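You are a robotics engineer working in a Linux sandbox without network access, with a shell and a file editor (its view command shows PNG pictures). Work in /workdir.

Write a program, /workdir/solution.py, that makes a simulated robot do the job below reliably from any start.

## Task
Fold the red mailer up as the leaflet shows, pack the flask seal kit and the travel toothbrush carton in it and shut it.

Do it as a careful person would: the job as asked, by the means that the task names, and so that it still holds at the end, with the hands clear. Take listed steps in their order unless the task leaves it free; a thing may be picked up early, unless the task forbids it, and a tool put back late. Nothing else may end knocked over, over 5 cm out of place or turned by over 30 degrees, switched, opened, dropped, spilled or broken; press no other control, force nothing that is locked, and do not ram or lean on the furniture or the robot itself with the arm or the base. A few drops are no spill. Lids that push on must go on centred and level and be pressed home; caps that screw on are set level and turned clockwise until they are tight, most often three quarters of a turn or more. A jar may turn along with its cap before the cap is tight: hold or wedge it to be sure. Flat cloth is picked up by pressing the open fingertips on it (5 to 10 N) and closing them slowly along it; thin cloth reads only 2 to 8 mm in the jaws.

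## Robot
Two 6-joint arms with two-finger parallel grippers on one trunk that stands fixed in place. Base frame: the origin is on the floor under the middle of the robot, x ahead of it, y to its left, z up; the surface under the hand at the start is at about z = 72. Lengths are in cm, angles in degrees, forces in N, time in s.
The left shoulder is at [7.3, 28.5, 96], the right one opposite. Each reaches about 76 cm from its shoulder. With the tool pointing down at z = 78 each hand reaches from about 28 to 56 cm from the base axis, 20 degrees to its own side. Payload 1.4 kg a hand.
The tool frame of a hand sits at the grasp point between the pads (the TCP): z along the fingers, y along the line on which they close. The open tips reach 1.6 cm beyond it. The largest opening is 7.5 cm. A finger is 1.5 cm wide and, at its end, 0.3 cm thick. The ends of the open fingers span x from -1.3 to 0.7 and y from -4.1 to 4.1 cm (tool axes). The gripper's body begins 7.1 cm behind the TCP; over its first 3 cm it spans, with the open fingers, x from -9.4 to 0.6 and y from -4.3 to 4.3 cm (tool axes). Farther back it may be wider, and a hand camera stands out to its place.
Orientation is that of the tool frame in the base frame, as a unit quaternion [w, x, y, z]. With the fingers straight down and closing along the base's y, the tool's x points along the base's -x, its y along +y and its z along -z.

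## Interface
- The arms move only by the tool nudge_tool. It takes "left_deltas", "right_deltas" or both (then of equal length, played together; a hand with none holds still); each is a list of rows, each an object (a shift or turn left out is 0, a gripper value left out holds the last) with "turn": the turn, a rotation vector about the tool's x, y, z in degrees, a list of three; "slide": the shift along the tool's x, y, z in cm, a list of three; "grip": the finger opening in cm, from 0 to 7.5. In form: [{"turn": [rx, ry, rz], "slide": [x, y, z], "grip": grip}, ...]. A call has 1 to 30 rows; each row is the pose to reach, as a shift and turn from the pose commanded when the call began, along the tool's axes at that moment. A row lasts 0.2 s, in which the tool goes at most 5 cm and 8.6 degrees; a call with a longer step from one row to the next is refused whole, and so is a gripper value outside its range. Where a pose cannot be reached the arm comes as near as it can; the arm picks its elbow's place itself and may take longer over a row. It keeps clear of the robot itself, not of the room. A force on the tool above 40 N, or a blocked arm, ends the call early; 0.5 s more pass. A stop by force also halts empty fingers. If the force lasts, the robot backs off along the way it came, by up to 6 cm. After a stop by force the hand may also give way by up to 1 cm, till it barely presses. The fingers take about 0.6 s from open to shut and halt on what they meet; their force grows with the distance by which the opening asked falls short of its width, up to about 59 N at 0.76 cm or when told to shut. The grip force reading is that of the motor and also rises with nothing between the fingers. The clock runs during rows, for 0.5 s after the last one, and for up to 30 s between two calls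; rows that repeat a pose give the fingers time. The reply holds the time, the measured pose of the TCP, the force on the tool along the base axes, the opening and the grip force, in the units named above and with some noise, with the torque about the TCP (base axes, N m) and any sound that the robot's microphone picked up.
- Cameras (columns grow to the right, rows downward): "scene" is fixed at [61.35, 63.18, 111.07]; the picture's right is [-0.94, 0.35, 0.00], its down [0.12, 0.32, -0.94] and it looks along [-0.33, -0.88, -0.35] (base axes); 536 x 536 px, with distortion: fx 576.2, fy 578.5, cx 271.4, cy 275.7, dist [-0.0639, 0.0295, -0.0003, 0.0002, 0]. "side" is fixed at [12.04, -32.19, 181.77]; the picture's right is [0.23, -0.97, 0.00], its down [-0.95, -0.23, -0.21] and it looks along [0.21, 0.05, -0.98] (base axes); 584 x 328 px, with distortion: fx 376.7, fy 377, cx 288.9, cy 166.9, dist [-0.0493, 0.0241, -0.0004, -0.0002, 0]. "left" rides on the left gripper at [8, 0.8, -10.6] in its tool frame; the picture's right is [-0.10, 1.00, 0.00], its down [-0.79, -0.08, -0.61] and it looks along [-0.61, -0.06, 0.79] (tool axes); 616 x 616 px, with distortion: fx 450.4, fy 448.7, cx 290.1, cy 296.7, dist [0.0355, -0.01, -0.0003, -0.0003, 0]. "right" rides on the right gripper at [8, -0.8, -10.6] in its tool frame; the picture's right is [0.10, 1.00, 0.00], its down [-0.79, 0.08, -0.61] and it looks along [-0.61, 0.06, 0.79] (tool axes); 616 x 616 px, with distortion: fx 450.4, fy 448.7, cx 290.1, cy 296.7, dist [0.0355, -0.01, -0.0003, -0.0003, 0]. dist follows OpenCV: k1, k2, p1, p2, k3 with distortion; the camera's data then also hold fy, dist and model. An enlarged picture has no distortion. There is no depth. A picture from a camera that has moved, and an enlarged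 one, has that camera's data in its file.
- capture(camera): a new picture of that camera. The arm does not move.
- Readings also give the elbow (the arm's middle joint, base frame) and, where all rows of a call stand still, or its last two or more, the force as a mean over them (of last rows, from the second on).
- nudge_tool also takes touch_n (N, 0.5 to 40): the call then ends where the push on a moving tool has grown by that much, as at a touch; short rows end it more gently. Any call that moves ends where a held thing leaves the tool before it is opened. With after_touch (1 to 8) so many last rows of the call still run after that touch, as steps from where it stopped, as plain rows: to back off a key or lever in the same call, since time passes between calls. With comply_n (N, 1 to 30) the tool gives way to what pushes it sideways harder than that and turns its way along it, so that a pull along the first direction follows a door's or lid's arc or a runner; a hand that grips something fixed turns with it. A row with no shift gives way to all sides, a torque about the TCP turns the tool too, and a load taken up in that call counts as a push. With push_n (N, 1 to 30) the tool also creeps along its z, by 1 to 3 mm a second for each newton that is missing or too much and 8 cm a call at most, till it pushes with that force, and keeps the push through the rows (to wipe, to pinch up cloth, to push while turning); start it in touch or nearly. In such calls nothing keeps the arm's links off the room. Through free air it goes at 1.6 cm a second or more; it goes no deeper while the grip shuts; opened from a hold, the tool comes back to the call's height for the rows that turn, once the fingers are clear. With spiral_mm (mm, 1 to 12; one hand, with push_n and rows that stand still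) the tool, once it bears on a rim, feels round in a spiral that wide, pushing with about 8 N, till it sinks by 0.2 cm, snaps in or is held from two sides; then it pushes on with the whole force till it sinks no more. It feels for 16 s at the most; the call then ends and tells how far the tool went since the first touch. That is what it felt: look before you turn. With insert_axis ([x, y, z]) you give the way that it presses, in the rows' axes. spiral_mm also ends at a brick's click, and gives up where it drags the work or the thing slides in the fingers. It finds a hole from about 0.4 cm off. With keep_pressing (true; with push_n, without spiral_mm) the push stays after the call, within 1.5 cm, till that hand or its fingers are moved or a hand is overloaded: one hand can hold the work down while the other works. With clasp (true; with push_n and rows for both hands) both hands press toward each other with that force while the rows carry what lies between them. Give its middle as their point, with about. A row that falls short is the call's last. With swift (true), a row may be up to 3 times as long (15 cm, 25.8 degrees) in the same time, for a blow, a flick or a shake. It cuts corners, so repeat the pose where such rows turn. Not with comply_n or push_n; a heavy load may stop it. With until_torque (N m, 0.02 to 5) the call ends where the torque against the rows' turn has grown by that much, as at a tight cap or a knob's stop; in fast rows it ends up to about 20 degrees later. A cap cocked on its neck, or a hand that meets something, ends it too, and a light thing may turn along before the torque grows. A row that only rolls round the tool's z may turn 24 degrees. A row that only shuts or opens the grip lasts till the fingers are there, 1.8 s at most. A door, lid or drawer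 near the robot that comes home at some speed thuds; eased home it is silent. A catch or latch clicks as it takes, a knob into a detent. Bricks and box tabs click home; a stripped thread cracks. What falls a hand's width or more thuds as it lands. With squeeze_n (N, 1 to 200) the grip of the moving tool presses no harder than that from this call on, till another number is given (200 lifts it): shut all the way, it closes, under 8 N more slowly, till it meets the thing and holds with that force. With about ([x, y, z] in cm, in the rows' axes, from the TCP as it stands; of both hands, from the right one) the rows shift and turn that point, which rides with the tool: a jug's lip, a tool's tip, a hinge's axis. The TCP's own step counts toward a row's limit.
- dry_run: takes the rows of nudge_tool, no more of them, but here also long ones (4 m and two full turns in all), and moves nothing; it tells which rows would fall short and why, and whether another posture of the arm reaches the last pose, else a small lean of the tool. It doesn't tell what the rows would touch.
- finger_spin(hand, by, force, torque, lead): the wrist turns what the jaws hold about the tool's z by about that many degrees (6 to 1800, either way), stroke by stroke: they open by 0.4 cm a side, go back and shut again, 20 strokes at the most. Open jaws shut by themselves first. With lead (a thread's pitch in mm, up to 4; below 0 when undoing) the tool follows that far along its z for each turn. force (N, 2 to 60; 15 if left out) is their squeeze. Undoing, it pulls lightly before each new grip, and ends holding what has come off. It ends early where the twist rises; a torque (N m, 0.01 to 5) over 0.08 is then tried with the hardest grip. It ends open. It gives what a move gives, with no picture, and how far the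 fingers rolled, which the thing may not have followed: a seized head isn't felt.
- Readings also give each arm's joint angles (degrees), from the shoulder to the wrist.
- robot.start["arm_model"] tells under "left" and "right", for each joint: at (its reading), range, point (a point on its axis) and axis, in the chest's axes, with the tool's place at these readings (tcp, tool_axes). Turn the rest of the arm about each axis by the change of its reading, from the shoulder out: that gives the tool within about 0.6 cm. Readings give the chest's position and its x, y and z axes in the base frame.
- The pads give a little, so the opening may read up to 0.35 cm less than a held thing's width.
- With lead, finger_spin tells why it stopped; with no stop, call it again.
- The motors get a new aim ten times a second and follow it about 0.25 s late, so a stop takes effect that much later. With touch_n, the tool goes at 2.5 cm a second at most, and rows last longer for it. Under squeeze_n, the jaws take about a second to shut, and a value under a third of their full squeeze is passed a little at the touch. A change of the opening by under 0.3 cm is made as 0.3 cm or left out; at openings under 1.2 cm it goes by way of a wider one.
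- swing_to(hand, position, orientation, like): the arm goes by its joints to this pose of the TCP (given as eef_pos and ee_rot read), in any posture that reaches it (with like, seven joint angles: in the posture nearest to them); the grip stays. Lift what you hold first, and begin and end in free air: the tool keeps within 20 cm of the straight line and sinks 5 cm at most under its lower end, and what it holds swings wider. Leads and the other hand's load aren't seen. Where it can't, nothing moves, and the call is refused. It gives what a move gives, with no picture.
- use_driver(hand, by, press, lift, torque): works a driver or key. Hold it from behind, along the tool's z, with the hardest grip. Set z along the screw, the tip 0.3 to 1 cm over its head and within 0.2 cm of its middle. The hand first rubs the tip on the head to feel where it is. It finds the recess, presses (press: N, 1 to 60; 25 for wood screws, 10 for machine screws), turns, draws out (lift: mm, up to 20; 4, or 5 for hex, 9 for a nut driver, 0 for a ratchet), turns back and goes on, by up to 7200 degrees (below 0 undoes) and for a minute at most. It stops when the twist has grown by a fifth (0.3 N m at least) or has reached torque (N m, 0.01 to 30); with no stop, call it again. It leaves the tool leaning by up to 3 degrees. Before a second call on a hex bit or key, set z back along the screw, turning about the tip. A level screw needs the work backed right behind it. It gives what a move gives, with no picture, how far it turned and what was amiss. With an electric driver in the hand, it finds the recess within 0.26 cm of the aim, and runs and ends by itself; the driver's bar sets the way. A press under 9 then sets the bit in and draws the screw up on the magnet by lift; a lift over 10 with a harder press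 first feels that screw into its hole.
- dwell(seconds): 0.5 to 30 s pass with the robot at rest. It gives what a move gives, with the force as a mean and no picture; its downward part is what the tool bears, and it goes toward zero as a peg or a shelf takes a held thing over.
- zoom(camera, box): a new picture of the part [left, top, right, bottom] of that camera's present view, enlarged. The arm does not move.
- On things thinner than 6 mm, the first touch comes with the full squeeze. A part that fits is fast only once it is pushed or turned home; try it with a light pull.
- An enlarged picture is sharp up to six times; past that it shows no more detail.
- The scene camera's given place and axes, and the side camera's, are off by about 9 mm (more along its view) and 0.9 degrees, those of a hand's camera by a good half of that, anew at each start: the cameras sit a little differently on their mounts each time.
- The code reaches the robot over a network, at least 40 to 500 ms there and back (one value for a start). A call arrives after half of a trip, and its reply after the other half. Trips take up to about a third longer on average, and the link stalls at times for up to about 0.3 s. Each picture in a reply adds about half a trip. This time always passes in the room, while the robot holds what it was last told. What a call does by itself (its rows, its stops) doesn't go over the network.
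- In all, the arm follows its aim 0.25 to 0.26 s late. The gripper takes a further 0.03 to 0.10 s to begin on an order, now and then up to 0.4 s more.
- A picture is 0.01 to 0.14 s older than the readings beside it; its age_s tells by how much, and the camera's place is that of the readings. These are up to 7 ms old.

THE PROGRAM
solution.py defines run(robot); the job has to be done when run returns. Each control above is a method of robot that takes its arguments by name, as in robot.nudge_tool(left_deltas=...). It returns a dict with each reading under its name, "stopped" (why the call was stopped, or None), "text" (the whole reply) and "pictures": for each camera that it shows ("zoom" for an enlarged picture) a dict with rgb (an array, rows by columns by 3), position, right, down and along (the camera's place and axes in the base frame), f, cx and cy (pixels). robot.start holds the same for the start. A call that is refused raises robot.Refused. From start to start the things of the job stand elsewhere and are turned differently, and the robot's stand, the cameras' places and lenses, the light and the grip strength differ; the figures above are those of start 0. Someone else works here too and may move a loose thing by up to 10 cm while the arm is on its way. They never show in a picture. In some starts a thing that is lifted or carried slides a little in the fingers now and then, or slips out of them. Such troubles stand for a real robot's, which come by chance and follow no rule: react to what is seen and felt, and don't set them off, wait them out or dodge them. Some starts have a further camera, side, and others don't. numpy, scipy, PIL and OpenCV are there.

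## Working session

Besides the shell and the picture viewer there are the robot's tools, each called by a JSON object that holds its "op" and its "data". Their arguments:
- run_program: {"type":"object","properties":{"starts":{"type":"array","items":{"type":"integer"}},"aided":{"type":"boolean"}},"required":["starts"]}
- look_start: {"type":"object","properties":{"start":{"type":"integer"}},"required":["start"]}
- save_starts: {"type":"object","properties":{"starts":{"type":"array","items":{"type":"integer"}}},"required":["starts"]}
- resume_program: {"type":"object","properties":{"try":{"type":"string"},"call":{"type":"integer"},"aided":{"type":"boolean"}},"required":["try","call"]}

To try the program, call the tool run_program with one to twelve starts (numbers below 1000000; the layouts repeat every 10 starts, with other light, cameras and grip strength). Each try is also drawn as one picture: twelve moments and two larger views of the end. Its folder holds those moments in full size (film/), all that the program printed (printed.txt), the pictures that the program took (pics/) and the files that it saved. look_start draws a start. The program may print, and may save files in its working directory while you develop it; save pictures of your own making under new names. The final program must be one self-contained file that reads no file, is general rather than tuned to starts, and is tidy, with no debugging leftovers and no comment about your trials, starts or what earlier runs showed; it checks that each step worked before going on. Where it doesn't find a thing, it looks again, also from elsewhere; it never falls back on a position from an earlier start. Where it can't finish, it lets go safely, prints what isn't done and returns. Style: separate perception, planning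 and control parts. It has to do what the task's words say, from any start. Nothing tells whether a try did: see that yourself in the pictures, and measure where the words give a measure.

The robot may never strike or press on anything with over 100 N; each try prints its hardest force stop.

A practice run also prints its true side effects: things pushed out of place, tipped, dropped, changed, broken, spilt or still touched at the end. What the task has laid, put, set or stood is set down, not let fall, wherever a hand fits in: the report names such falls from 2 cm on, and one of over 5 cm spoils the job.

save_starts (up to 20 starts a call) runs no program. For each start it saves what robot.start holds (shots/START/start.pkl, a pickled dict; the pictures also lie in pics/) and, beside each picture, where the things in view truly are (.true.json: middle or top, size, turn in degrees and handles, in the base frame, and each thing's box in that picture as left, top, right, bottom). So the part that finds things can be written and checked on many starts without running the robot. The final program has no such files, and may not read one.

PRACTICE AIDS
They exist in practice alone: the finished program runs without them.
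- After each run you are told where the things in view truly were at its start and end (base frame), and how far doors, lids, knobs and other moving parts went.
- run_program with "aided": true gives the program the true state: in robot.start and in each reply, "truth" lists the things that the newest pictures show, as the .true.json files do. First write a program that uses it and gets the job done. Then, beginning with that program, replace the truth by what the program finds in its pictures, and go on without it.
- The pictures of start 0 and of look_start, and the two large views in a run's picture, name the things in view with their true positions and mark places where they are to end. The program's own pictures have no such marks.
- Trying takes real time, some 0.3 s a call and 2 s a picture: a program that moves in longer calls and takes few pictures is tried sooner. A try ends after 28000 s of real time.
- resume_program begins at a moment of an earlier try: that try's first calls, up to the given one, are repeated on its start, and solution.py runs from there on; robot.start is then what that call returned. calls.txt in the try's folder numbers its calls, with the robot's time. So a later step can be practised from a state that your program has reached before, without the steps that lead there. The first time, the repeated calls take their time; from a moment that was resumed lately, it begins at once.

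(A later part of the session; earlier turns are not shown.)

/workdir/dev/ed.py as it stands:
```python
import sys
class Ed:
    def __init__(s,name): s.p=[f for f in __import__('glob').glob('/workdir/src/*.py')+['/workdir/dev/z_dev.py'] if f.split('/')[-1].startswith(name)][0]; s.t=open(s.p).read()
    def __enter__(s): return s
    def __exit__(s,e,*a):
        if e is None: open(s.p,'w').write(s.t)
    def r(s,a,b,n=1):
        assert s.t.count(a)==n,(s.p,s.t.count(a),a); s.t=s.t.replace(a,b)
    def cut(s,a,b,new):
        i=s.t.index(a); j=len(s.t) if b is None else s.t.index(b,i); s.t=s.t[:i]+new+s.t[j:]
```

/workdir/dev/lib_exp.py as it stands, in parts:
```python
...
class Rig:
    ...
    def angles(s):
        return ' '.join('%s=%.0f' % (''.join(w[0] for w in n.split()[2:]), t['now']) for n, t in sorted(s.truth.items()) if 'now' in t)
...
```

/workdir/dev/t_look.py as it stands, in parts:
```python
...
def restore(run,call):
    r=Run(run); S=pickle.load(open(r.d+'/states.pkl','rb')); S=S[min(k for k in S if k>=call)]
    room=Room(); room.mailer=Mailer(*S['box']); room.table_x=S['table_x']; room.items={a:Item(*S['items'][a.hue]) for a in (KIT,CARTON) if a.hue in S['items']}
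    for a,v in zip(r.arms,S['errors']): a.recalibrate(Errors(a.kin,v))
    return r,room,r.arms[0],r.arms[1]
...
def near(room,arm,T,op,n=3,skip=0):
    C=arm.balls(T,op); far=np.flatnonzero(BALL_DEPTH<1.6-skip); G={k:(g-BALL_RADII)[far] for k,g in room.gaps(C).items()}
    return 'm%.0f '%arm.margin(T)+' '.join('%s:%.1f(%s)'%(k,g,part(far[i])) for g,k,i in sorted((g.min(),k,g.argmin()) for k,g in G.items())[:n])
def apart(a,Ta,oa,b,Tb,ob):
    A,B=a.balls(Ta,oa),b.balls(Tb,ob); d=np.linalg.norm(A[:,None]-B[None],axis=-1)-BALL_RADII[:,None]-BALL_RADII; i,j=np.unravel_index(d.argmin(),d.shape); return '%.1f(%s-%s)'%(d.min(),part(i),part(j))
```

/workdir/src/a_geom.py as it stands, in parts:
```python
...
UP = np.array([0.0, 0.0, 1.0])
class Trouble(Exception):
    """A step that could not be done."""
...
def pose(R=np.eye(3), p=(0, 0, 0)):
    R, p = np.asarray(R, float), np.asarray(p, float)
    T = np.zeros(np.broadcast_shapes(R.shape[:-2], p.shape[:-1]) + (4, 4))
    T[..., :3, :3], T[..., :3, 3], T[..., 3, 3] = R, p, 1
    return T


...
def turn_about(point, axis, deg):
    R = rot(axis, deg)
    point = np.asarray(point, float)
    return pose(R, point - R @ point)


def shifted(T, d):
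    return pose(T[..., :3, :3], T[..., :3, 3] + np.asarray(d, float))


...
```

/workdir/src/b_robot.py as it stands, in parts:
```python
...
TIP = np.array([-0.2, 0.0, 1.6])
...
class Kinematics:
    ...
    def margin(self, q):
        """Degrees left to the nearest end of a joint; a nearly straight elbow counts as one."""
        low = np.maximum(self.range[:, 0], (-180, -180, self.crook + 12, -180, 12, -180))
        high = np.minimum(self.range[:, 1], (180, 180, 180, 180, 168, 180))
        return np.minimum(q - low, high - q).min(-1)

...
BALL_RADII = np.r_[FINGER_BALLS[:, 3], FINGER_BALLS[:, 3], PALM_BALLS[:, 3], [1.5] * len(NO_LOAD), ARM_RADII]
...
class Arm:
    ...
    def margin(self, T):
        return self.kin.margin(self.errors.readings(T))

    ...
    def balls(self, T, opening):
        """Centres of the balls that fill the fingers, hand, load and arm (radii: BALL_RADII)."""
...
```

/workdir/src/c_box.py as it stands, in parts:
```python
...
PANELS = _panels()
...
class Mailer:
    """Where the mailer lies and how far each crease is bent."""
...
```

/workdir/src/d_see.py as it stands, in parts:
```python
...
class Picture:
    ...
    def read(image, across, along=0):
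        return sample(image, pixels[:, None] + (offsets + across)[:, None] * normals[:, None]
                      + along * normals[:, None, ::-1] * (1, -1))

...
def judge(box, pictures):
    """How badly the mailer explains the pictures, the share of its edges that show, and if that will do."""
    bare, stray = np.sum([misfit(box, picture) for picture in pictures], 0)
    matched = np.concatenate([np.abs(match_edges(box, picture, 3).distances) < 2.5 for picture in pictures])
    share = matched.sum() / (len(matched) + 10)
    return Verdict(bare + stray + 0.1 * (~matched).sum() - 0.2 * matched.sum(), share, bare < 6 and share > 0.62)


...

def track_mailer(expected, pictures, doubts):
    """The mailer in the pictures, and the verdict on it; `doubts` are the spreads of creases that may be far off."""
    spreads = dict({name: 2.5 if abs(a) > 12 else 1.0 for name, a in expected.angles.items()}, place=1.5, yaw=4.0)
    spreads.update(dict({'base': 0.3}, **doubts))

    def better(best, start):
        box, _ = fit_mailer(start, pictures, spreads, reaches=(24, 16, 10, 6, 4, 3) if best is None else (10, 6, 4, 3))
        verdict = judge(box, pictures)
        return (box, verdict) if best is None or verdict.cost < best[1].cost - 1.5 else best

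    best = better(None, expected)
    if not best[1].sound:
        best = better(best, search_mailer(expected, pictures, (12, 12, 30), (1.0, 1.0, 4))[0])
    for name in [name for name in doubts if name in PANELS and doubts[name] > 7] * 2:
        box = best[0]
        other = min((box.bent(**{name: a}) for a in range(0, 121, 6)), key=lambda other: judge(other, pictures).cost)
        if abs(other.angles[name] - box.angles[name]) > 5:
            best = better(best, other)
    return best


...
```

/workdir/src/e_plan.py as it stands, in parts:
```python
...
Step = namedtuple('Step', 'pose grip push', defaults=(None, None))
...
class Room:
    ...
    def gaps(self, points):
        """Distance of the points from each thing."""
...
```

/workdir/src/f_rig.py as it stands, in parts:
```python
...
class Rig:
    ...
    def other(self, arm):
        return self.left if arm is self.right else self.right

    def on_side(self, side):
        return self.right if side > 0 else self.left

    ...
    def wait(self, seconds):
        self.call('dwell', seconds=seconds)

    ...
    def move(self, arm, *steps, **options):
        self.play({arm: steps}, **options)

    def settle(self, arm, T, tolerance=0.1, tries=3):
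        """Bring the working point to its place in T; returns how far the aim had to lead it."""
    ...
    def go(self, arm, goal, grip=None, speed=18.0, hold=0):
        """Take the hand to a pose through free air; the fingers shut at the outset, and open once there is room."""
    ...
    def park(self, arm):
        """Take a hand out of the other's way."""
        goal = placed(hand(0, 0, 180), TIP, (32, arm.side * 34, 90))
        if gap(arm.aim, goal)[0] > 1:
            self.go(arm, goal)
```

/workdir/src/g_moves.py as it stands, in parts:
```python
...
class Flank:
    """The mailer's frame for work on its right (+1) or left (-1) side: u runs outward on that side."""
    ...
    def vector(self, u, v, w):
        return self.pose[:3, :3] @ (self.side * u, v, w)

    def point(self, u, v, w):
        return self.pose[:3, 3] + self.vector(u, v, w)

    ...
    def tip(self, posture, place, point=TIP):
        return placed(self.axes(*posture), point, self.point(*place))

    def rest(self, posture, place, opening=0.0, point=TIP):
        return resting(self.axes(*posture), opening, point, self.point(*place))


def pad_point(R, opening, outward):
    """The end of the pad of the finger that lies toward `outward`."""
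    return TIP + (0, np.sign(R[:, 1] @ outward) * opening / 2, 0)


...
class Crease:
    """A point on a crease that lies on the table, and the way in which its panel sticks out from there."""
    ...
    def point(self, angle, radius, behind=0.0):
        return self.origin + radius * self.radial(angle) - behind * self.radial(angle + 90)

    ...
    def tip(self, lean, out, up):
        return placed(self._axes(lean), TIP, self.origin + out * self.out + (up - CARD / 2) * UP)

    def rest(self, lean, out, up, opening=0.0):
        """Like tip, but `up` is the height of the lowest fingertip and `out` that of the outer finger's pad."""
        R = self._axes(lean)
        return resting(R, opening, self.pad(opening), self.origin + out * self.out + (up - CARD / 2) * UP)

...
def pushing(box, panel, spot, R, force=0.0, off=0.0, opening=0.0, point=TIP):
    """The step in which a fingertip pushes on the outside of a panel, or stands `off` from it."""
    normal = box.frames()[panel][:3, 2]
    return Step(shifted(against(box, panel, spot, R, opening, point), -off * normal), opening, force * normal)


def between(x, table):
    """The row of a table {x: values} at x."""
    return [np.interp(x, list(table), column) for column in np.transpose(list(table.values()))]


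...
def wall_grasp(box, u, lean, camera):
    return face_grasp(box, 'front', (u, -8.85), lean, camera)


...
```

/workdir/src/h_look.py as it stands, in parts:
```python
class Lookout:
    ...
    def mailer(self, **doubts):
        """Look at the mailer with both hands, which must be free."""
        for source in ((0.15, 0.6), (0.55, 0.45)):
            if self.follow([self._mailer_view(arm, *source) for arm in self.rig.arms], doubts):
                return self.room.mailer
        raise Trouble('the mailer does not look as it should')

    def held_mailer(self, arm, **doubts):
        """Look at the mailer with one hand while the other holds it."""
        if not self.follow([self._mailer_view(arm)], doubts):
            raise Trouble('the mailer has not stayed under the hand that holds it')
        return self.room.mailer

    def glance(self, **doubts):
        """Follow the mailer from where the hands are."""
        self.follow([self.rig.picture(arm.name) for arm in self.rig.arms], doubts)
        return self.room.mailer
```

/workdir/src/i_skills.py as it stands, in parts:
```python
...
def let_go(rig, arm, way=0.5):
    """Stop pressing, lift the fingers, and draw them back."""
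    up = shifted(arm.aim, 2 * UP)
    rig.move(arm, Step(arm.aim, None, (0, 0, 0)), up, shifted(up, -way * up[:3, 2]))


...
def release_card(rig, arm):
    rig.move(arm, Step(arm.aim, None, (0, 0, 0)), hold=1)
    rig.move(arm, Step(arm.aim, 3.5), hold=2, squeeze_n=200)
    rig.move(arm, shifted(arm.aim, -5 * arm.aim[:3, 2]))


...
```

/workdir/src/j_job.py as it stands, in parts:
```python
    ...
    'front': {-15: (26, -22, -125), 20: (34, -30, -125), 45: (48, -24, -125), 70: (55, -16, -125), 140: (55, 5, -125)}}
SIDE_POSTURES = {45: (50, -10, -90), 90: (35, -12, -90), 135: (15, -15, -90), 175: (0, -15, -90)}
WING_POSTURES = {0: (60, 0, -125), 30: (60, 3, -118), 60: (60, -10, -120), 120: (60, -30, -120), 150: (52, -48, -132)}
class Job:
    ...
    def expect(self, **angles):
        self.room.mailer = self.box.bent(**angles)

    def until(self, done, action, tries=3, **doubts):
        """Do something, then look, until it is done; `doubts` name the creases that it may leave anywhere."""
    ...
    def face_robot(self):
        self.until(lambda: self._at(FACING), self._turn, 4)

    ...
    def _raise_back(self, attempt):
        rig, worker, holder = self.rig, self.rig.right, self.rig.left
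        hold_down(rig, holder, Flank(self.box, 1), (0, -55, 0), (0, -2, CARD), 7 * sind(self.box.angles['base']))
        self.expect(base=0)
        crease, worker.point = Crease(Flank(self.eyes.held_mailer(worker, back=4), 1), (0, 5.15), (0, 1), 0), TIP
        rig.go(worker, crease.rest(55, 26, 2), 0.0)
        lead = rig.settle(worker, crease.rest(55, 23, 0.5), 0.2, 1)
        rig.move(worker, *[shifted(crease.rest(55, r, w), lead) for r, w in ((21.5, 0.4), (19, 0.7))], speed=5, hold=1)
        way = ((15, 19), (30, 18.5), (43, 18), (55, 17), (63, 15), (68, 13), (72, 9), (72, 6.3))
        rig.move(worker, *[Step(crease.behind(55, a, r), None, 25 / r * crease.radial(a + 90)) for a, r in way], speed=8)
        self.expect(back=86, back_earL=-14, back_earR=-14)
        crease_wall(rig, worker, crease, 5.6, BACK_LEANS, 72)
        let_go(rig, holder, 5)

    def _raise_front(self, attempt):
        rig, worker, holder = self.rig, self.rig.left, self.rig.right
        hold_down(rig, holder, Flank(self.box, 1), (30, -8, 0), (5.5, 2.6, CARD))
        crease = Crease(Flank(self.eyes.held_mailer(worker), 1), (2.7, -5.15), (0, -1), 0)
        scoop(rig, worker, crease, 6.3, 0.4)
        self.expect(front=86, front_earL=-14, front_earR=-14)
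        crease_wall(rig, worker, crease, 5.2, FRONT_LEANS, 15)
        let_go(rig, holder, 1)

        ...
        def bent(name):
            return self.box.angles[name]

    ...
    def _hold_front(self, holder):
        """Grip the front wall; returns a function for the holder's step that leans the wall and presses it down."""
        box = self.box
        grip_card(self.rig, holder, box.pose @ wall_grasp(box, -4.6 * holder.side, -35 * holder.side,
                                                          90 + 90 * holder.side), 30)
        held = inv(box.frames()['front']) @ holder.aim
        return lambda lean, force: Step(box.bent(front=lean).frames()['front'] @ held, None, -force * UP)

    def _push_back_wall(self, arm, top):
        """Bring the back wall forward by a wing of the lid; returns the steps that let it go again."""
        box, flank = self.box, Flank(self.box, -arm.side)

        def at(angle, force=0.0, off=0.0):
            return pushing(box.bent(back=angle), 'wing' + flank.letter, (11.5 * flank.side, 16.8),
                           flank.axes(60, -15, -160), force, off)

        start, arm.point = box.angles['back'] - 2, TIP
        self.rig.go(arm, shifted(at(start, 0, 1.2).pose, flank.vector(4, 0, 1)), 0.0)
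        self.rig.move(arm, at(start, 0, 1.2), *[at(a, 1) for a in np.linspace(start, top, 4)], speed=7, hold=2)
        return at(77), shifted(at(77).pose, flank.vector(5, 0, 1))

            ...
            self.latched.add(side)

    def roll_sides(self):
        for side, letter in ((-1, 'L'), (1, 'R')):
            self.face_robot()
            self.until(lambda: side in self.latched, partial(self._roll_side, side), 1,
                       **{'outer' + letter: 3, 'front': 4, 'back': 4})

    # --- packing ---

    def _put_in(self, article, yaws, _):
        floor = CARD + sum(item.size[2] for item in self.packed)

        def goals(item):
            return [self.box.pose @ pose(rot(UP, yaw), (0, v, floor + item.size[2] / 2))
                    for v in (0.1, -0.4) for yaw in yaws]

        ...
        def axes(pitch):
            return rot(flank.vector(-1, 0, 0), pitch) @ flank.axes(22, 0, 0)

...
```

```bash
cd /workdir; grep -l click runs/0*/log.txt runs/0*/printed.txt 2>/dev/null | head -30; for f in $(grep -l click runs/0*/log.txt runs/0*/printed.txt 2>/dev/null | tail -2); do echo "== $f"; grep -B14 -A3 click $f | sed 's/front_ear/fe/g; s/back_ear/be/g; s/outer/o/g; s/inner/i/g; s/top/t/g' | cut -c1-200 | head -70; done
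```

```text
runs/052_start4/log.txt
runs/055_start4/log.txt
runs/056_start4/log.txt
== runs/055_start4/log.txt
#41 ajar box 40.3 -0.9 -93 back=85 beL=89 beR=82 front=87 feL=89 feR=88 iL=106 lid=2 oL=90 tL=68 wingL=1 wingR=2
    left  at [-9.35, -2.58, 2.25] aim [-9.14, -2.12, 2.4] F [0.14, 0.94, 0.08] open 0.91
   tilt 1 [40.3, -0.9, 72.3]
#43 sq6 box 40.3 -0.9 -92 back=86 beL=90 beR=82 front=86 feL=90 feR=88 iL=110 lid=1 oL=90 tL=70 wingL=1 wingR=5
    left  at [-9.58, -2.39, 1.91] aim [-9.18, -1.96, 2.0] F [-0.55, -0.33, 10.12] open 0.91
#45 down box 40.4 -1.0 -92 back=86 beL=90 beR=82 front=86 feL=90 feR=88 iL=110 oL=90 tL=70 wingL=1 wingR=4
    left  at [-9.66, -2.63, 0.47] aim [-9.27, -2.06, 1.5] F [-0.12, 0.78, 10.03] open 0.94
#47 down box 40.4 -0.9 -92 back=86 beL=90 beR=82 front=86 feL=90 feR=88 iL=108 oL=90 tL=72 wingL=1 wingR=4
    left  at [-9.59, -2.64, 0.45] aim [-9.17, -2.06, 1.0] F [-2.21, -2.35, 14.8] open 0.94
#49 down box 40.4 -0.9 -92 back=86 beL=90 beR=82 front=86 feL=90 feR=88 iL=108 oL=90 tL=72 wingL=1 wingR=4
    left  at [-9.52, -2.19, 1.32] aim [-9.17, -2.06, 1.5] F [-0.21, 0.09, -1.42] open 3.03
#51 open box 40.4 -0.8 -93 back=86 beL=90 beR=82 front=82 feL=90 iL=107 oL=90 tL=72 wingL=1 wingR=2
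    left  at [-9.13, -1.56, 6.71] aim [-8.9, -1.32, 6.79] F [0.37, 0.7, 11.46] open 0.0
#57 F10 box 40.3 -0.8 -93 back=86 beL=89 beR=82 front=82 feL=90 iL=100 oL=90 tL=79 wingL=1 wingR=2
>> 58 heard: click
    left  at [-9.17, -1.49, 6.48] aim [-8.9, -1.22, 6.79] F [-1.59, -2.51, 18.43] open 0.0
#59 F18 box 40.3 -0.8 -93 back=88 beL=90 beR=82 front=88 feL=90 feR=88 iL=86 oL=90 tL=95 wingL=1 wingR=2
#63 side done box 40.4 -0.7 -94 back=88 beL=89 beR=82 front=88 feL=89 iL=86 oL=90 tL=94 wingL=1 wingR=2
== runs/056_start4/log.txt
    left  at [-9.6, -2.84, 2.86] aim [-9.55, -2.67, 3.0] F [1.59, 2.67, -2.13] open 1.39 0.6
   tilt 2 [40.5, -0.8, 72.8]
#40 ajar box 40.5 -0.8 -94 back=85 beL=89 beR=82 front=87 feL=89 feR=88 iL=106 lid=2 oL=90 tL=68 wingL=1 wingR=2
    left  at [-9.24, -2.74, 2.9] aim [-9.09, -2.47, 3.0] F [-0.15, 0.17, 0.2] open 0.9 12.9
   tilt 1 [40.6, -0.9, 72.5]
#42 sq6 box 40.6 -0.9 -92 back=86 beL=90 beR=82 front=87 feL=90 feR=88 iL=111 lid=2 oL=90 tL=69 wingL=1 wingR=4
    left  at [-9.7, -2.81, 2.13] aim [-9.27, -2.26, 2.5] F [-0.47, -0.67, 15.07] open 0.91 12.8
#44 down box 40.4 -0.8 -92 back=86 beL=90 beR=82 front=87 feL=90 feR=88 iL=107 lid=1 oL=90 tL=73 wingL=1 wingR=2
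    left  at [-9.67, -2.7, 0.52] aim [-9.17, -2.06, 2.0] F [-0.1, -0.09, 16.03] open 0.9 12.6
#46 down box 40.4 -0.8 -92 back=86 beL=90 beR=82 front=87 feL=90 feR=88 iL=104 oL=90 tL=76 wingL=1 wingR=2
    left  at [-9.81, -2.74, 0.44] aim [-9.17, -2.06, 1.5] F [-0.88, -1.26, 25.08] open 0.91 13.9
#48 down box 40.4 -0.8 -92 back=86 beL=90 beR=82 front=87 feL=90 feR=88 iL=104 oL=90 tL=77 wingL=1 wingR=3
    left  at [-9.67, -2.55, 0.83] aim [-9.17, -2.06, 1.5] F [0.66, 1.68, -1.49] open 3.02 0.1
#50 open box 40.5 -0.7 -92 back=86 beL=89 beR=82 front=86 feL=90 feR=88 iL=104 oL=90 tL=76 wingL=1 wingR=2
>> 55 heard: click
    left  at [-9.22, -1.52, 6.62] aim [-8.96, -1.2, 6.83] F [-1.02, -2.45, 10.85] open 0.0 45.0
#56 F10 box 40.4 -0.6 -92 back=88 beL=90 beR=82 front=88 feL=90 feR=88 iL=92 oL=90 tL=87 wingL=1 wingR=2
    left  at [-9.17, -1.45, 6.46] aim [-8.86, -1.1, 6.83] F [0.53, -0.32, 19.37] open 0.0 44.9
--
#78 under box 40.4 0.5 -92 back=88 beL=89 front=88 feL=89 feR=88 iL=86 iR=4 oL=90 oR=6 tL=93 tR=4 wingL=1
    right  at [9.66, -2.41, 11.11] aim [10.2, -2.4, 10.69] F [1.54, -0.56, -1.72] open 0.0 45.5
   tilt 1 [40.4, 0.5, 72.2]
#80 a90 box 40.4 0.5 -92 beL=89 beR=89 front=89 feL=89 feR=89 iL=86 iR=6 oL=90 oR=88 tL=93 tR=7 wingR=2
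    right  at [8.22, -2.31, 7.35] aim [9.46, -2.4, 7.43] F [2.67, -3.14, 1.41] open 7.41 0.1
#82 a175 box 40.4 0.5 -92 beL=89 beR=89 front=89 feL=89 feR=89 iL=86 iR=13 oL=90 oR=88 tL=93 tR=74 wingR=2
    right  at [9.27, -2.59, 1.71] aim [9.65, -2.4, 2.0] F [-0.93, -0.05, 2.5] open 3.61 0.3
#84 3 box 40.4 0.4 -92 back=88 beL=89 beR=89 front=88 feL=89 feR=89 iL=86 iR=65 oL=90 oR=89 tL=93 tR=95
    right  at [9.57, -2.52, 2.08] aim [9.4, -2.4, 2.2] F [0.97, -0.94, -1.16] open 0.87 29.1
#86 sq box 40.5 0.4 -92 beL=89 beR=90 front=88 feL=89 feR=90 iL=86 iR=109 oL=90 oR=90 tL=93 tR=71 wingR=2
    right  at [9.33, -2.47, 3.08] aim [9.4, -2.5, 3.0] F [-0.31, 1.45, -2.32] open 1.36 0.2
#88 ajar box 40.5 0.4 -92 beL=89 beR=90 front=88 feL=89 feR=90 iL=86 iR=109 oL=90 oR=90 tL=93 tR=70 wingR=2
    right  at [9.51, -2.45, 3.08] aim [9.4, -2.5, 3.0] F [1.23, -0.49, -0.1] open 0.88 14.4
#90 sq6 box 40.5 0.3 -92 beL=89 beR=90 front=88 feL=89 feR=90 iL=86 iR=111 oL=90 oR=90 tL=93 tR=69 wingR=2
>> 91 heard: click
    right  at [9.45, -2.61, 2.19] aim [9.3, -2.51, 2.5] F [0.01, 0.7, 15.57] open 0.94 11.5
#92 down box 40.5 0.3 -92 beL=89 beR=90 front=88 feL=89 feR=90 iL=86 iR=99 oL=90 oR=90 tL=93 tR=81 wingR=1
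    right  at [9.56, -2.96, 0.57] aim [9.3, -2.51, 2.0] F [-1.14, 2.39, 14.25] open 0.92 11.3
```

```bash
cd /workdir; cat > /tmp/h4.py <<'E'
exec(open('/workdir/dev/t_look.py').read())
r,room,L,R=restore('69.4',284)
ears={k+s:87 for k in('front_ear','back_ear') for s in 'LR'}
for side,arm,hol in ((1,R,L),(-1,L,R)):
    k='R' if side>0 else 'L'
    base=Mailer(41,0,-90,dict(ears,back=87,front=87)); f=Flank(base,side)
    H=base.pose@wall_grasp(base,-4.6*hol.side,-35*hol.side,90+90*hol.side)
    room.mailer=base.bent(**{'outer'+k:90,'top'+k:70,'inner'+k:108})
    for post in ((0,-15,-90),(0,-8,0),(0,-8,180),(0,-4,0),(0,0,0),(0,0,180),(0,-8,-30),(0,-8,-150)):
        T=f.tip(post,(9.3,-0.5,6.8)); print(side,post,near(room,arm,T,0.,3,1.5),apart(arm,T,0.,hol,H,0.3))
    for o in (15,25,35):
        room.mailer=b=base.bent(**{'outer'+k:o,'back':70})
        for a,off in ((68,1.2),(94,0)):
            T=pushing(b.bent(back=a),'wing'+k,(11.5*side,16.8),f.axes(60,-15,-160),0,off).pose
            G=room.mailer.gaps(arm.balls(shifted(T,f.vector(4,0,1)*(off>0)),0.)); print(' outer',o,a,'%.1f'%min((G[n+k]-BALL_RADII).min() for n in('outer','inner')),end='')
        print()
E
python3 /tmp/h4.py
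```

```text
1 (0, -15, -90) m60 lid:-0.7(f7) flap:-0.5(f7) wingR:-0.5(f7) 6.4(palm-f7)
1 (0, -8, 0) m52 flap:1.4(arm10) topR:1.6(f2) innerR:1.7(f2) 1.4(f7-f7)
1 (0, -8, 180) m-2 topR:1.6(f2) innerR:1.7(f2) outerR:1.9(f2) 1.8(cam-palm)
1 (0, -4, 0) m46 flap:0.4(arm10) topR:1.6(f2) innerR:1.7(f2) 1.6(f7-f7)
1 (0, 0, 0) m41 flap:-0.3(arm10) topR:1.7(f2) innerR:1.8(f2) 1.8(f7-f7)
1 (0, 0, 180) m-1 flap:1.1(arm10) topR:1.7(f2) innerR:1.8(f2) 2.1(cam-palm)
1 (0, -8, -30) m50 flap:-0.0(palm) lid:0.5(palm) topR:1.6(f2) 2.7(palm-palm)
1 (0, -8, -150) m28 wingR:1.2(f7) topR:1.6(f2) flap:1.6(arm10) 3.3(cam-f7)
 outer 15 68 6.4 outer 15 94 4.4
 outer 25 68 5.4 outer 25 94 2.3
 outer 35 68 5.2 outer 35 94 1.1
-1 (0, -15, -90) m50 lid:-0.7(f7) flap:-0.5(f7) wingL:-0.5(f7) 6.4(palm-f7)
-1 (0, -8, 0) m42 flap:1.4(arm10) topL:1.6(f2) innerL:1.7(f2) 1.4(f7-f7)
-1 (0, -8, 180) m3 topL:1.6(f2) innerL:1.7(f2) outerL:1.9(f2) 1.8(cam-palm)
-1 (0, -4, 0) m36 flap:0.4(arm10) topL:1.6(f2) innerL:1.7(f2) 1.6(f7-f7)
-1 (0, 0, 0) m30 flap:-0.3(arm10) topL:1.7(f2) innerL:1.8(f2) 1.8(f7-f7)
-1 (0, 0, 180) m4 flap:1.1(arm10) topL:1.7(f2) innerL:1.8(f2) 2.1(cam-palm)
-1 (0, -8, -30) m39 flap:-0.0(palm) lid:0.5(palm) topL:1.6(f2) 2.7(palm-palm)
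-1 (0, -8, -150) m33 wingL:1.2(f7) topL:1.6(f2) flap:1.6(arm10) 3.3(cam-f7)
 outer 15 68 6.4 outer 15 94 4.4
 outer 25 68 5.4 outer 25 94 2.3
 outer 35 68 5.2 outer 35 94 1.1
```

```bash
cd /workdir; cat > /tmp/h5.py <<'E'
exec(open('/workdir/dev/t_look.py').read())
r,room,L,R=restore('69.4',284)
ears={k+s:87 for k in('front_ear','back_ear') for s in 'LR'}
for side,arm,hol in ((1,R,L),(-1,L,R)):
    k='R' if side>0 else 'L'; outer,top,inner=('outer'+k,'top'+k,'inner'+k)
    box=Mailer(41,0,-90,dict(ears,back=88,front=87)); flank=f=Flank(box,side)
    H=box.pose@wall_grasp(box,-4.6*hol.side,-35*hol.side,90+90*hol.side)
    room.mailer=box.bent(**{'outer'+k:90,'top'+k:70,'inner'+k:108})
    for post in ((8,-8,0),(12,-8,0),(8,-8,-15)):
        T=f.tip(post,(9.3,-0.5,6.8)); print(side,post,near(room,arm,T,0.,3,1.5),apart(arm,T,0.,hol,H,0.3))
    def lidgap(T,o):
        G=box.gaps(arm.balls(T,o)); return '%.1f'%min((G[n]-BALL_RADII).min() for n in('lid','flap','wing'+k,'back'))+' m%.0f '%arm.margin(T)+apart(arm,T,o,hol,H,0.3)
    for P in (SIDE_POSTURES,{45: (50, -14, -90), 90: (35, -20, -90), 135: (15, -20, -90), 175: (0, -20, -90)}):
      for angle in (15,45,70,90,110,135,160,178):
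            beyond = max(angle - 90, 0)
            bent = box.bent(**{outer: min(angle, 90), top: 0.65 * beyond, inner: 0.35 * beyond})
            Rr, opening = flank.axes(*between(angle, P)), np.interp(angle, (140, 178), (0, 2.5))
            T=pushing(bent, inner, (20.2 * side, -2.4), Rr, 0, 0, opening, pad_point(Rr, opening, flank.vector(-1, 0, 0))).pose
            print('  ',angle,lidgap(T,opening),end=';')
      print()
      for h,o in ((6.8,7.4),(5,7.4),(3.5,6),(2,3.6),(2,.9)): print('  over',h,lidgap(f.tip((0,P[175][1],-90),(9.65,-2.4,h)),o),end=';')
      print()
E
python3 /tmp/h5.py
```

```text
1 (8, -8, 0) m59 topR:1.6(f2) innerR:1.7(f2) outerR:1.8(f2) 2.4(f7-f7)
1 (12, -8, 0) m62 topR:1.6(f2) innerR:1.7(f2) outerR:1.8(f2) 3.0(f7-f7)
1 (8, -8, -15) m58 flap:1.3(palm) topR:1.6(f2) innerR:1.7(f2) 3.3(f7-f7)
   15 10.9 m28 25.0(f0-f0);   45 7.5 m28 19.9(f0-f7);   70 3.5 m39 15.1(f0-f7);   90 2.6 m49 11.5(f0-f7);   110 2.0 m55 10.2(f3-f7);   135 1.0 m60 7.7(f5-f7);   160 1.0 m62 5.4(f7-f7);   178 0.9 m58 4.2(f7-f7);
  over 6.8 0.9 m61 4.2(f7-f7);  over 5 0.8 m64 4.6(f7-f7);  over 3.5 -0.3 m63 5.8(f7-f7);  over 2 -0.9 m62 6.5(palm-f7);  over 2 -0.9 m62 6.5(palm-f7);
   15 10.9 m27 25.0(f0-f0);   45 7.8 m28 19.9(f0-f7);   70 4.4 m41 15.1(f0-f7);   90 3.8 m42 11.5(f0-f7);   110 3.1 m47 10.2(f4-f7);   135 1.8 m55 7.6(f5-f7);   160 1.8 m61 5.3(f7-f7);   178 1.7 m64 4.1(f7-f7);
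  over 6.8 1.7 m60 4.2(f7-f7);  over 5 1.7 m58 4.6(f7-f7);  over 3.5 1.5 m57 5.8(f7-f7);  over 2 1.0 m57 6.5(palm-f7);  over 2 1.0 m57 6.5(palm-f7);
-1 (8, -8, 0) m49 topL:1.6(f2) innerL:1.7(f2) outerL:1.8(f2) 2.4(f7-f7)
-1 (12, -8, 0) m52 topL:1.6(f2) innerL:1.7(f2) outerL:1.8(f2) 3.0(f7-f7)
-1 (8, -8, -15) m47 flap:1.3(palm) topL:1.6(f2) innerL:1.7(f2) 3.3(f7-f7)
   15 10.9 m28 25.0(f0-f0);   45 7.5 m28 19.9(f0-f7);   70 3.5 m39 15.1(f0-f7);   90 2.6 m48 11.5(f0-f7);   110 2.0 m59 10.2(f3-f7);   135 1.0 m58 7.7(f5-f7);   160 1.0 m52 5.4(f7-f7);   178 0.9 m49 4.2(f7-f7);
  over 6.8 0.9 m52 4.2(f7-f7);  over 5 0.8 m55 4.6(f7-f7);  over 3.5 -0.3 m58 5.8(f7-f7);  over 2 -0.9 m61 6.5(palm-f7);  over 2 -0.9 m61 6.5(palm-f7);
   15 10.9 m27 25.0(f0-f0);   45 7.8 m28 19.9(f0-f7);   70 4.4 m40 15.1(f0-f7);   90 3.8 m49 11.5(f0-f7);   110 3.1 m54 10.2(f4-f7);   135 1.8 m61 7.6(f5-f7);   160 1.8 m59 5.3(f7-f7);   178 1.7 m56 4.1(f7-f7);
  over 6.8 1.7 m59 4.2(f7-f7);  over 5 1.7 m62 4.6(f7-f7);  over 3.5 1.5 m64 5.8(f7-f7);  over 2 1.0 m63 6.5(palm-f7);  over 2 1.0 m63 6.5(palm-f7);
```

```bash
cd /workdir; cat > /tmp/e.py <<'E'
exec(open('dev/ed.py').read())
with Ed('d') as e:
    e.r("def track_mailer(",'''def variants(box, name):
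    """The ways in which a crease may have been left; the three creases of a side wall curl together."""
    if not name.startswith('inner'):
        return [box.bent(**{name: angle}) for angle in range(-18, 121, 6)]
    return [box.bent(**{'outer' + name[-1]: angle, 'top' + name[-1]: 0.45 * curl, name: 0.55 * curl})
            for angle in range(18, 91, 12) for curl in range(0, 181, 30)]


def track_mailer(''')
    e.r("min((box.bent(**{name: a}) for a in range(0, 121, 6)), key=lambda other: judge(other, pictures).cost)","min(variants(box, name), key=lambda other: judge(other, pictures).cost)")
    e.r("if abs(other.angles[name] - box.angles[name]) > 5:","if max(abs(other.angles[crease] - box.angles[crease]) for crease in PANELS) > 5:")
with Ed('h') as e:
    e.cut("\n    def glance(",None,"")
with Ed('j') as e:
    e.r("SIDE_POSTURES = {45: (50, -10, -90), 90: (35, -12, -90), 135: (15, -15, -90), 175: (0, -15, -90)}","SIDE_POSTURES = {45: (50, -10, -90), 90: (35, -16, -90), 135: (15, -20, -90), 175: (0, -20, -90)}")
    e.cut("    def _push_back_wall(","    # --- packing ---",'''    def _right_back_wall(self, arm):
        """Push the back wall upright by a wing of the lid: its ear would be in the way of the side wall's top."""
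        box, flank = self.box, Flank(self.box, -arm.side)

        def at(angle, force=0.0, off=0.0):
            return pushing(box.bent(back=angle), 'wing' + flank.letter, (11.5 * flank.side, 16.8),
                           flank.axes(60, -15, -160), force, off)

        start, arm.point = box.angles['back'] - 2, TIP
        self.rig.go(arm, shifted(at(start, 0, 1.2).pose, flank.vector(4, 0, 1)), 0.0)
        self.rig.move(arm, at(start, 0, 1.2), *[at(a, 1) for a in np.linspace(start, 94, 4)], speed=7, hold=2)
        self.rig.move(arm, at(79), shifted(at(79).pose, flank.vector(5, 0, 1)))
        self.expect(back=87)

    def _rolling(self, side, angle, force=1.0, off=0.0):
        """The fingertip's step behind the inner wall when the side wall has been rolled by that angle in all."""
        box, flank, curl = self.box, Flank(self.box, side), max(angle - 90, 0)
        bends = {'outer': min(angle, 90), 'top': 0.65 * curl, 'inner': 0.35 * curl}
        bends = {name + flank.letter: max(a, box.angles[name + flank.letter]) for name, a in bends.items()}
        total = sum(bends.values())
        R, opening = flank.axes(*between(total, SIDE_POSTURES)), np.interp(total, (140, 178), (0, 2.5))
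        return pushing(box.bent(**bends), 'inner' + flank.letter, (20.2 * side, -2.2), R,
                       force * np.interp(angle, (80, 100), (1.5, 3.3)), off, opening,
                       pad_point(R, opening, flank.vector(-1, 0, 0)))

    def _lift_side(self, side, holding):
        """Tip the mailer so that a fingertip gets under the side panel, and bend that until it stays off the table."""
        rig, worker, holder = self.rig, self.rig.on_side(side), self.rig.on_side(-side)
        flank, worker.point = Flank(self.box, side), TIP
        crease = Crease(flank, (9.84, -2.2), (1, 0), -90, -10)
        rig.go(worker, crease.rest(50, 15.5, 2), 0.0)
        lead = rig.settle(worker, crease.rest(50, 14.8, 0.5), 0.2, 1)
        tipped = shifted(turn_about(flank.point(-23, 0, 0), flank.vector(0, -side, 0), 3), 0.6 * UP)
        rig.move(holder, holding(84, 0), tipped @ holding(82, 0).pose, speed=5, hold=2)
        rig.move(worker, *[shifted(crease.rest(50, r, 0.3), lead) for r in (13.5, 10.6)], speed=5, hold=1)
        rig.move(holder, holding(84, 3), holding(87, 12), speed=5, hold=2)
        rig.move(worker, *[self._rolling(side, a) for a in (15, 26, 37, 48)], speed=7, hold=2)
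        rig.wait(4)
        rig.move(worker, *[self._rolling(side, a, 0) for a in (37, 26, 17)], speed=7)
        rig.move(worker, shifted(worker.aim, flank.vector(5, 0, 0.5)))
        self.expect(**{'outer' + flank.letter: 24})

    def _roll_over(self, side):
        """Roll the side wall over the ears, and pinch it so that the tabs come to stand over their slots."""
        rig, worker, flank = self.rig, self.rig.on_side(side), Flank(self.box, side)
        start, worker.point = self.box.angles['outer' + flank.letter], TIP

        def over(u, height, opening, force, lean=0):
            return Step(flank.tip((lean, -20, -90), (u, -2.2, height)), opening, -force * UP)

        first = self._rolling(side, start, 0, 0.8)
        rig.go(worker, shifted(first.pose, flank.vector(4, 0, 1)), first.grip)
        rig.move(worker, first, *[self._rolling(side, a) for a in np.linspace(start, 178, 16)], speed=6, hold=2)
        rig.move(worker, over(9.65, 7.0, 7.4, 3, -10), hold=1, speed=4)
        rig.move(worker, over(9.65, 5, 7.4, 3), over(9.65, 3.5, 6, 3), over(9.65, 2, 3.6, 3), speed=5, hold=2)
        rig.move(worker, over(9.5, 2.2, 0, -1), hold=8, squeeze_n=30)
        self.expect(**{'outer' + flank.letter: 90, 'top' + flank.letter: 72, 'inner' + flank.letter: 106,
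                       'front_ear' + flank.letter: 89, 'back_ear' + flank.letter: 89})
        rig.move(worker, over(9.5, 1.8, None, 12), hold=2, speed=3)
        rig.wait(8)
        rig.move(worker, over(9.5, 1.8, 3.0, 0), hold=3, squeeze_n=200)
        rig.move(worker, over(9.5, 8.5, None, 0))

    def _press_home(self, side, along):
        """Press on the side wall's top, harder and harder until its tabs click."""
        rig, worker, clicks = self.rig, self.rig.on_side(side), self.rig.clicks
        T, worker.point = Flank(self.box, side).tip((5, -8, 0), (9.3, along, 6.7)), TIP
        rig.go(worker, shifted(T, 2 * UP), 0.0)
        lead = rig.settle(worker, shifted(T, 0.7 * UP), 0.15, 2)
        for force in (14, 21, 29):
            rig.move(worker, Step(shifted(T, lead), None, -force * UP), hold=2)
            if force > 14 and rig.clicks > clicks:
                break
        let_go(rig, worker, 2)

    def _roll_side(self, side, attempt):
        rig, worker, holder = self.rig, self.rig.on_side(side), self.rig.on_side(-side)
        outer, top, inner = (name + Flank(self.box, side).letter for name in ('outer', 'top', 'inner'))

        def is_rolled():
            return self.box.angles[outer] > 80 and self.box.angles[top] + self.box.angles[inner] > 160

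        rig.park(worker)
        holding = self._hold_front(holder)
        rig.move(holder, holding(self.box.angles['front'], 6), holding(87, 12), speed=5, hold=2)
        self.expect(front=87)
        if self.box.angles[outer] < 14:
            self._lift_side(side, holding)
            if self.eyes.held_mailer(worker, **{outer: 8}).angles[outer] < 14:
                raise Trouble('the side panel has not come off the table')
        clicks = rig.clicks
        if not is_rolled():
            if not self.latched:
                self._right_back_wall(worker)
            self._roll_over(side)
            self.eyes.held_mailer(worker, **{outer: 4, top: 4, inner: 8})
            if not is_rolled():
                raise Trouble('the side wall has sprung open')
        if not self.latched:
            self._right_back_wall(worker)
        self._press_home(side, (-0.5, 0.5, -1.5)[attempt % 3])
        if rig.clicks > clicks:
            self.latched.add(side)
            self.expect(front=88, back=88, **{top: 93, inner: 86})
        release_card(rig, holder)

    def roll_sides(self):
        for side, letter in ((-1, 'L'), (1, 'R')):
            self.face_robot()
            self.until(lambda: side in self.latched, partial(self._roll_side, side), 4,
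                       **{'outer' + letter: 4, 'inner' + letter: 8, 'front': 4, 'back': 4})

''')
E
python3 /tmp/e.py; dev/mk "RESUME=('069_start4',284,4); LAST=9; VERBOSE=('_roll_side',); SPY='side'"
```

```text
(no output)
```

{"op": "resume_program", "data": {"try": "069_start4", "call": 284, "aided": true}}

```text
start 4: the program ran to its end; ended at 1139 s after 170 calls; force stops 2, the hardest at 47 N; side effects: none; picture: runs/070_start4/film.png
truly, at the start (base frame, cm): red mailer middle [45.6, 6.1, 72.1], turned -102.0 degrees; flask seal kit middle [56.2, 40.2, 72.9], turned -168.0 degrees; red mailer inside top [46.0, 6.0, 72.3], turned -102.0 degrees; travel toothbrush carton middle [52.6, -21.5, 72.9], turned -156.0 degrees; red mailer right inner wall middle [41.3, -13.3, 72.1], turned to -0.0 degrees (shut 90.0, open 0.0); red mailer right wall top middle [42.0, -10.0, 72.1], turned to -0.0 degrees (shut 90.0, open 0.0); red mailer left inner wall middle [49.9, 25.5, 72.1], turned to -0.0 degrees (shut 90.0, open 0.0)
truly, at the end (base frame, cm): red mailer middle [40.0, -0.9, 72.1], turned -92.0 degrees; flask seal kit middle [41.3, 42.1, 72.9], turned -179.0 degrees; red mailer inside top [40.4, -0.9, 72.3], turned -92.0 degrees; travel toothbrush carton middle [41.8, -41.4, 72.9], turned 180.0 degrees; red mailer tuck flap middle [46.6, -1.1, 91.2], turned to 1.0 degrees (shut 90.0, open 0.0); red mailer right lid wing middle [45.7, -12.1, 83.4], turned to 0.0 degrees (shut 90.0, open 0.0); red mailer right front ear middle [36.6, -10.4, 75.3], turned to 86.1 degrees (shut 90.0, open 0.0); red mailer left lid wing middle [46.5, 9.9, 83.4], turned to 1.4 degrees (shut 90.0, open 0.0); red mailer left inner wall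 middle [40.5, 12.2, 77.8], turned to 16.1 degrees (shut 90.0, open 0.0); red mailer left front ear middle [37.3, 8.8, 75.3], turned to 88.7 degrees (shut 90.0, open 0.0); red mailer lid middle [46.1, -1.1, 83.4], turned to 1.1 degrees (shut 90.0, open 0.0); red mailer front wall middle [34.7, -0.7, 75.3], turned to 86.5 degrees (shut 90.0, open 0.0); red mailer right back ear middle [42.9, -10.8, 75.3], turned to 81.6 degrees (shut 90.0, open 0.0); red mailer left wall top middle [40.6, 14.4, 75.3], turned to 89.5 degrees (shut 90.0, open 0.0); red mailer left back ear middle [43.6, 8.7, 75.3], turned to 83.3 degrees (shut 90.0, open 0.0); red mailer right outer wall middle [39.6, -13.9, 72.2], turned to 0.2 degrees (shut 90.0, open 0.0)
truly, parts that move: red mailer right inner wall turns from 90 (shut) to 0 (open) degrees: -0 at the start, -0 to -0 on the way, -0 at the end; red mailer right wall top turns from 90 (shut) to 0 (open) degrees: -0 at the start, -0 to -0 on the way, -0 at the end; red mailer left inner wall turns from 90 (shut) to 0 (open) degrees: -0 at the start, -12.3 to 110.9 on the way, 16.1 at the end; red mailer lid turns from 90 (shut) to 0 (open) degrees: -0.1 at the start, -0.3 to 2.4 on the way, 1.1 at the end; red mailer tuck flap turns from 90 (shut) to 0 (open) degrees: 0 at the start, 0 to 1.2 on the way, 1 at the end; red mailer right front ear turns from 90 (shut) to 0 (open) degrees: 0 at the start, -27.9 to 145.6 on the way, 86.1 at the end; red mailer front wall turns from 90 (shut) to 0 (open) degrees: 23.6 at the start, 21.1 to 147 on the way, 86.5 at the end; red mailer right lid wing turns from 90 (shut) to 0 (open) degrees: 0.1 at the start, 0 to 0.1 on the way, 0 at the end
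```

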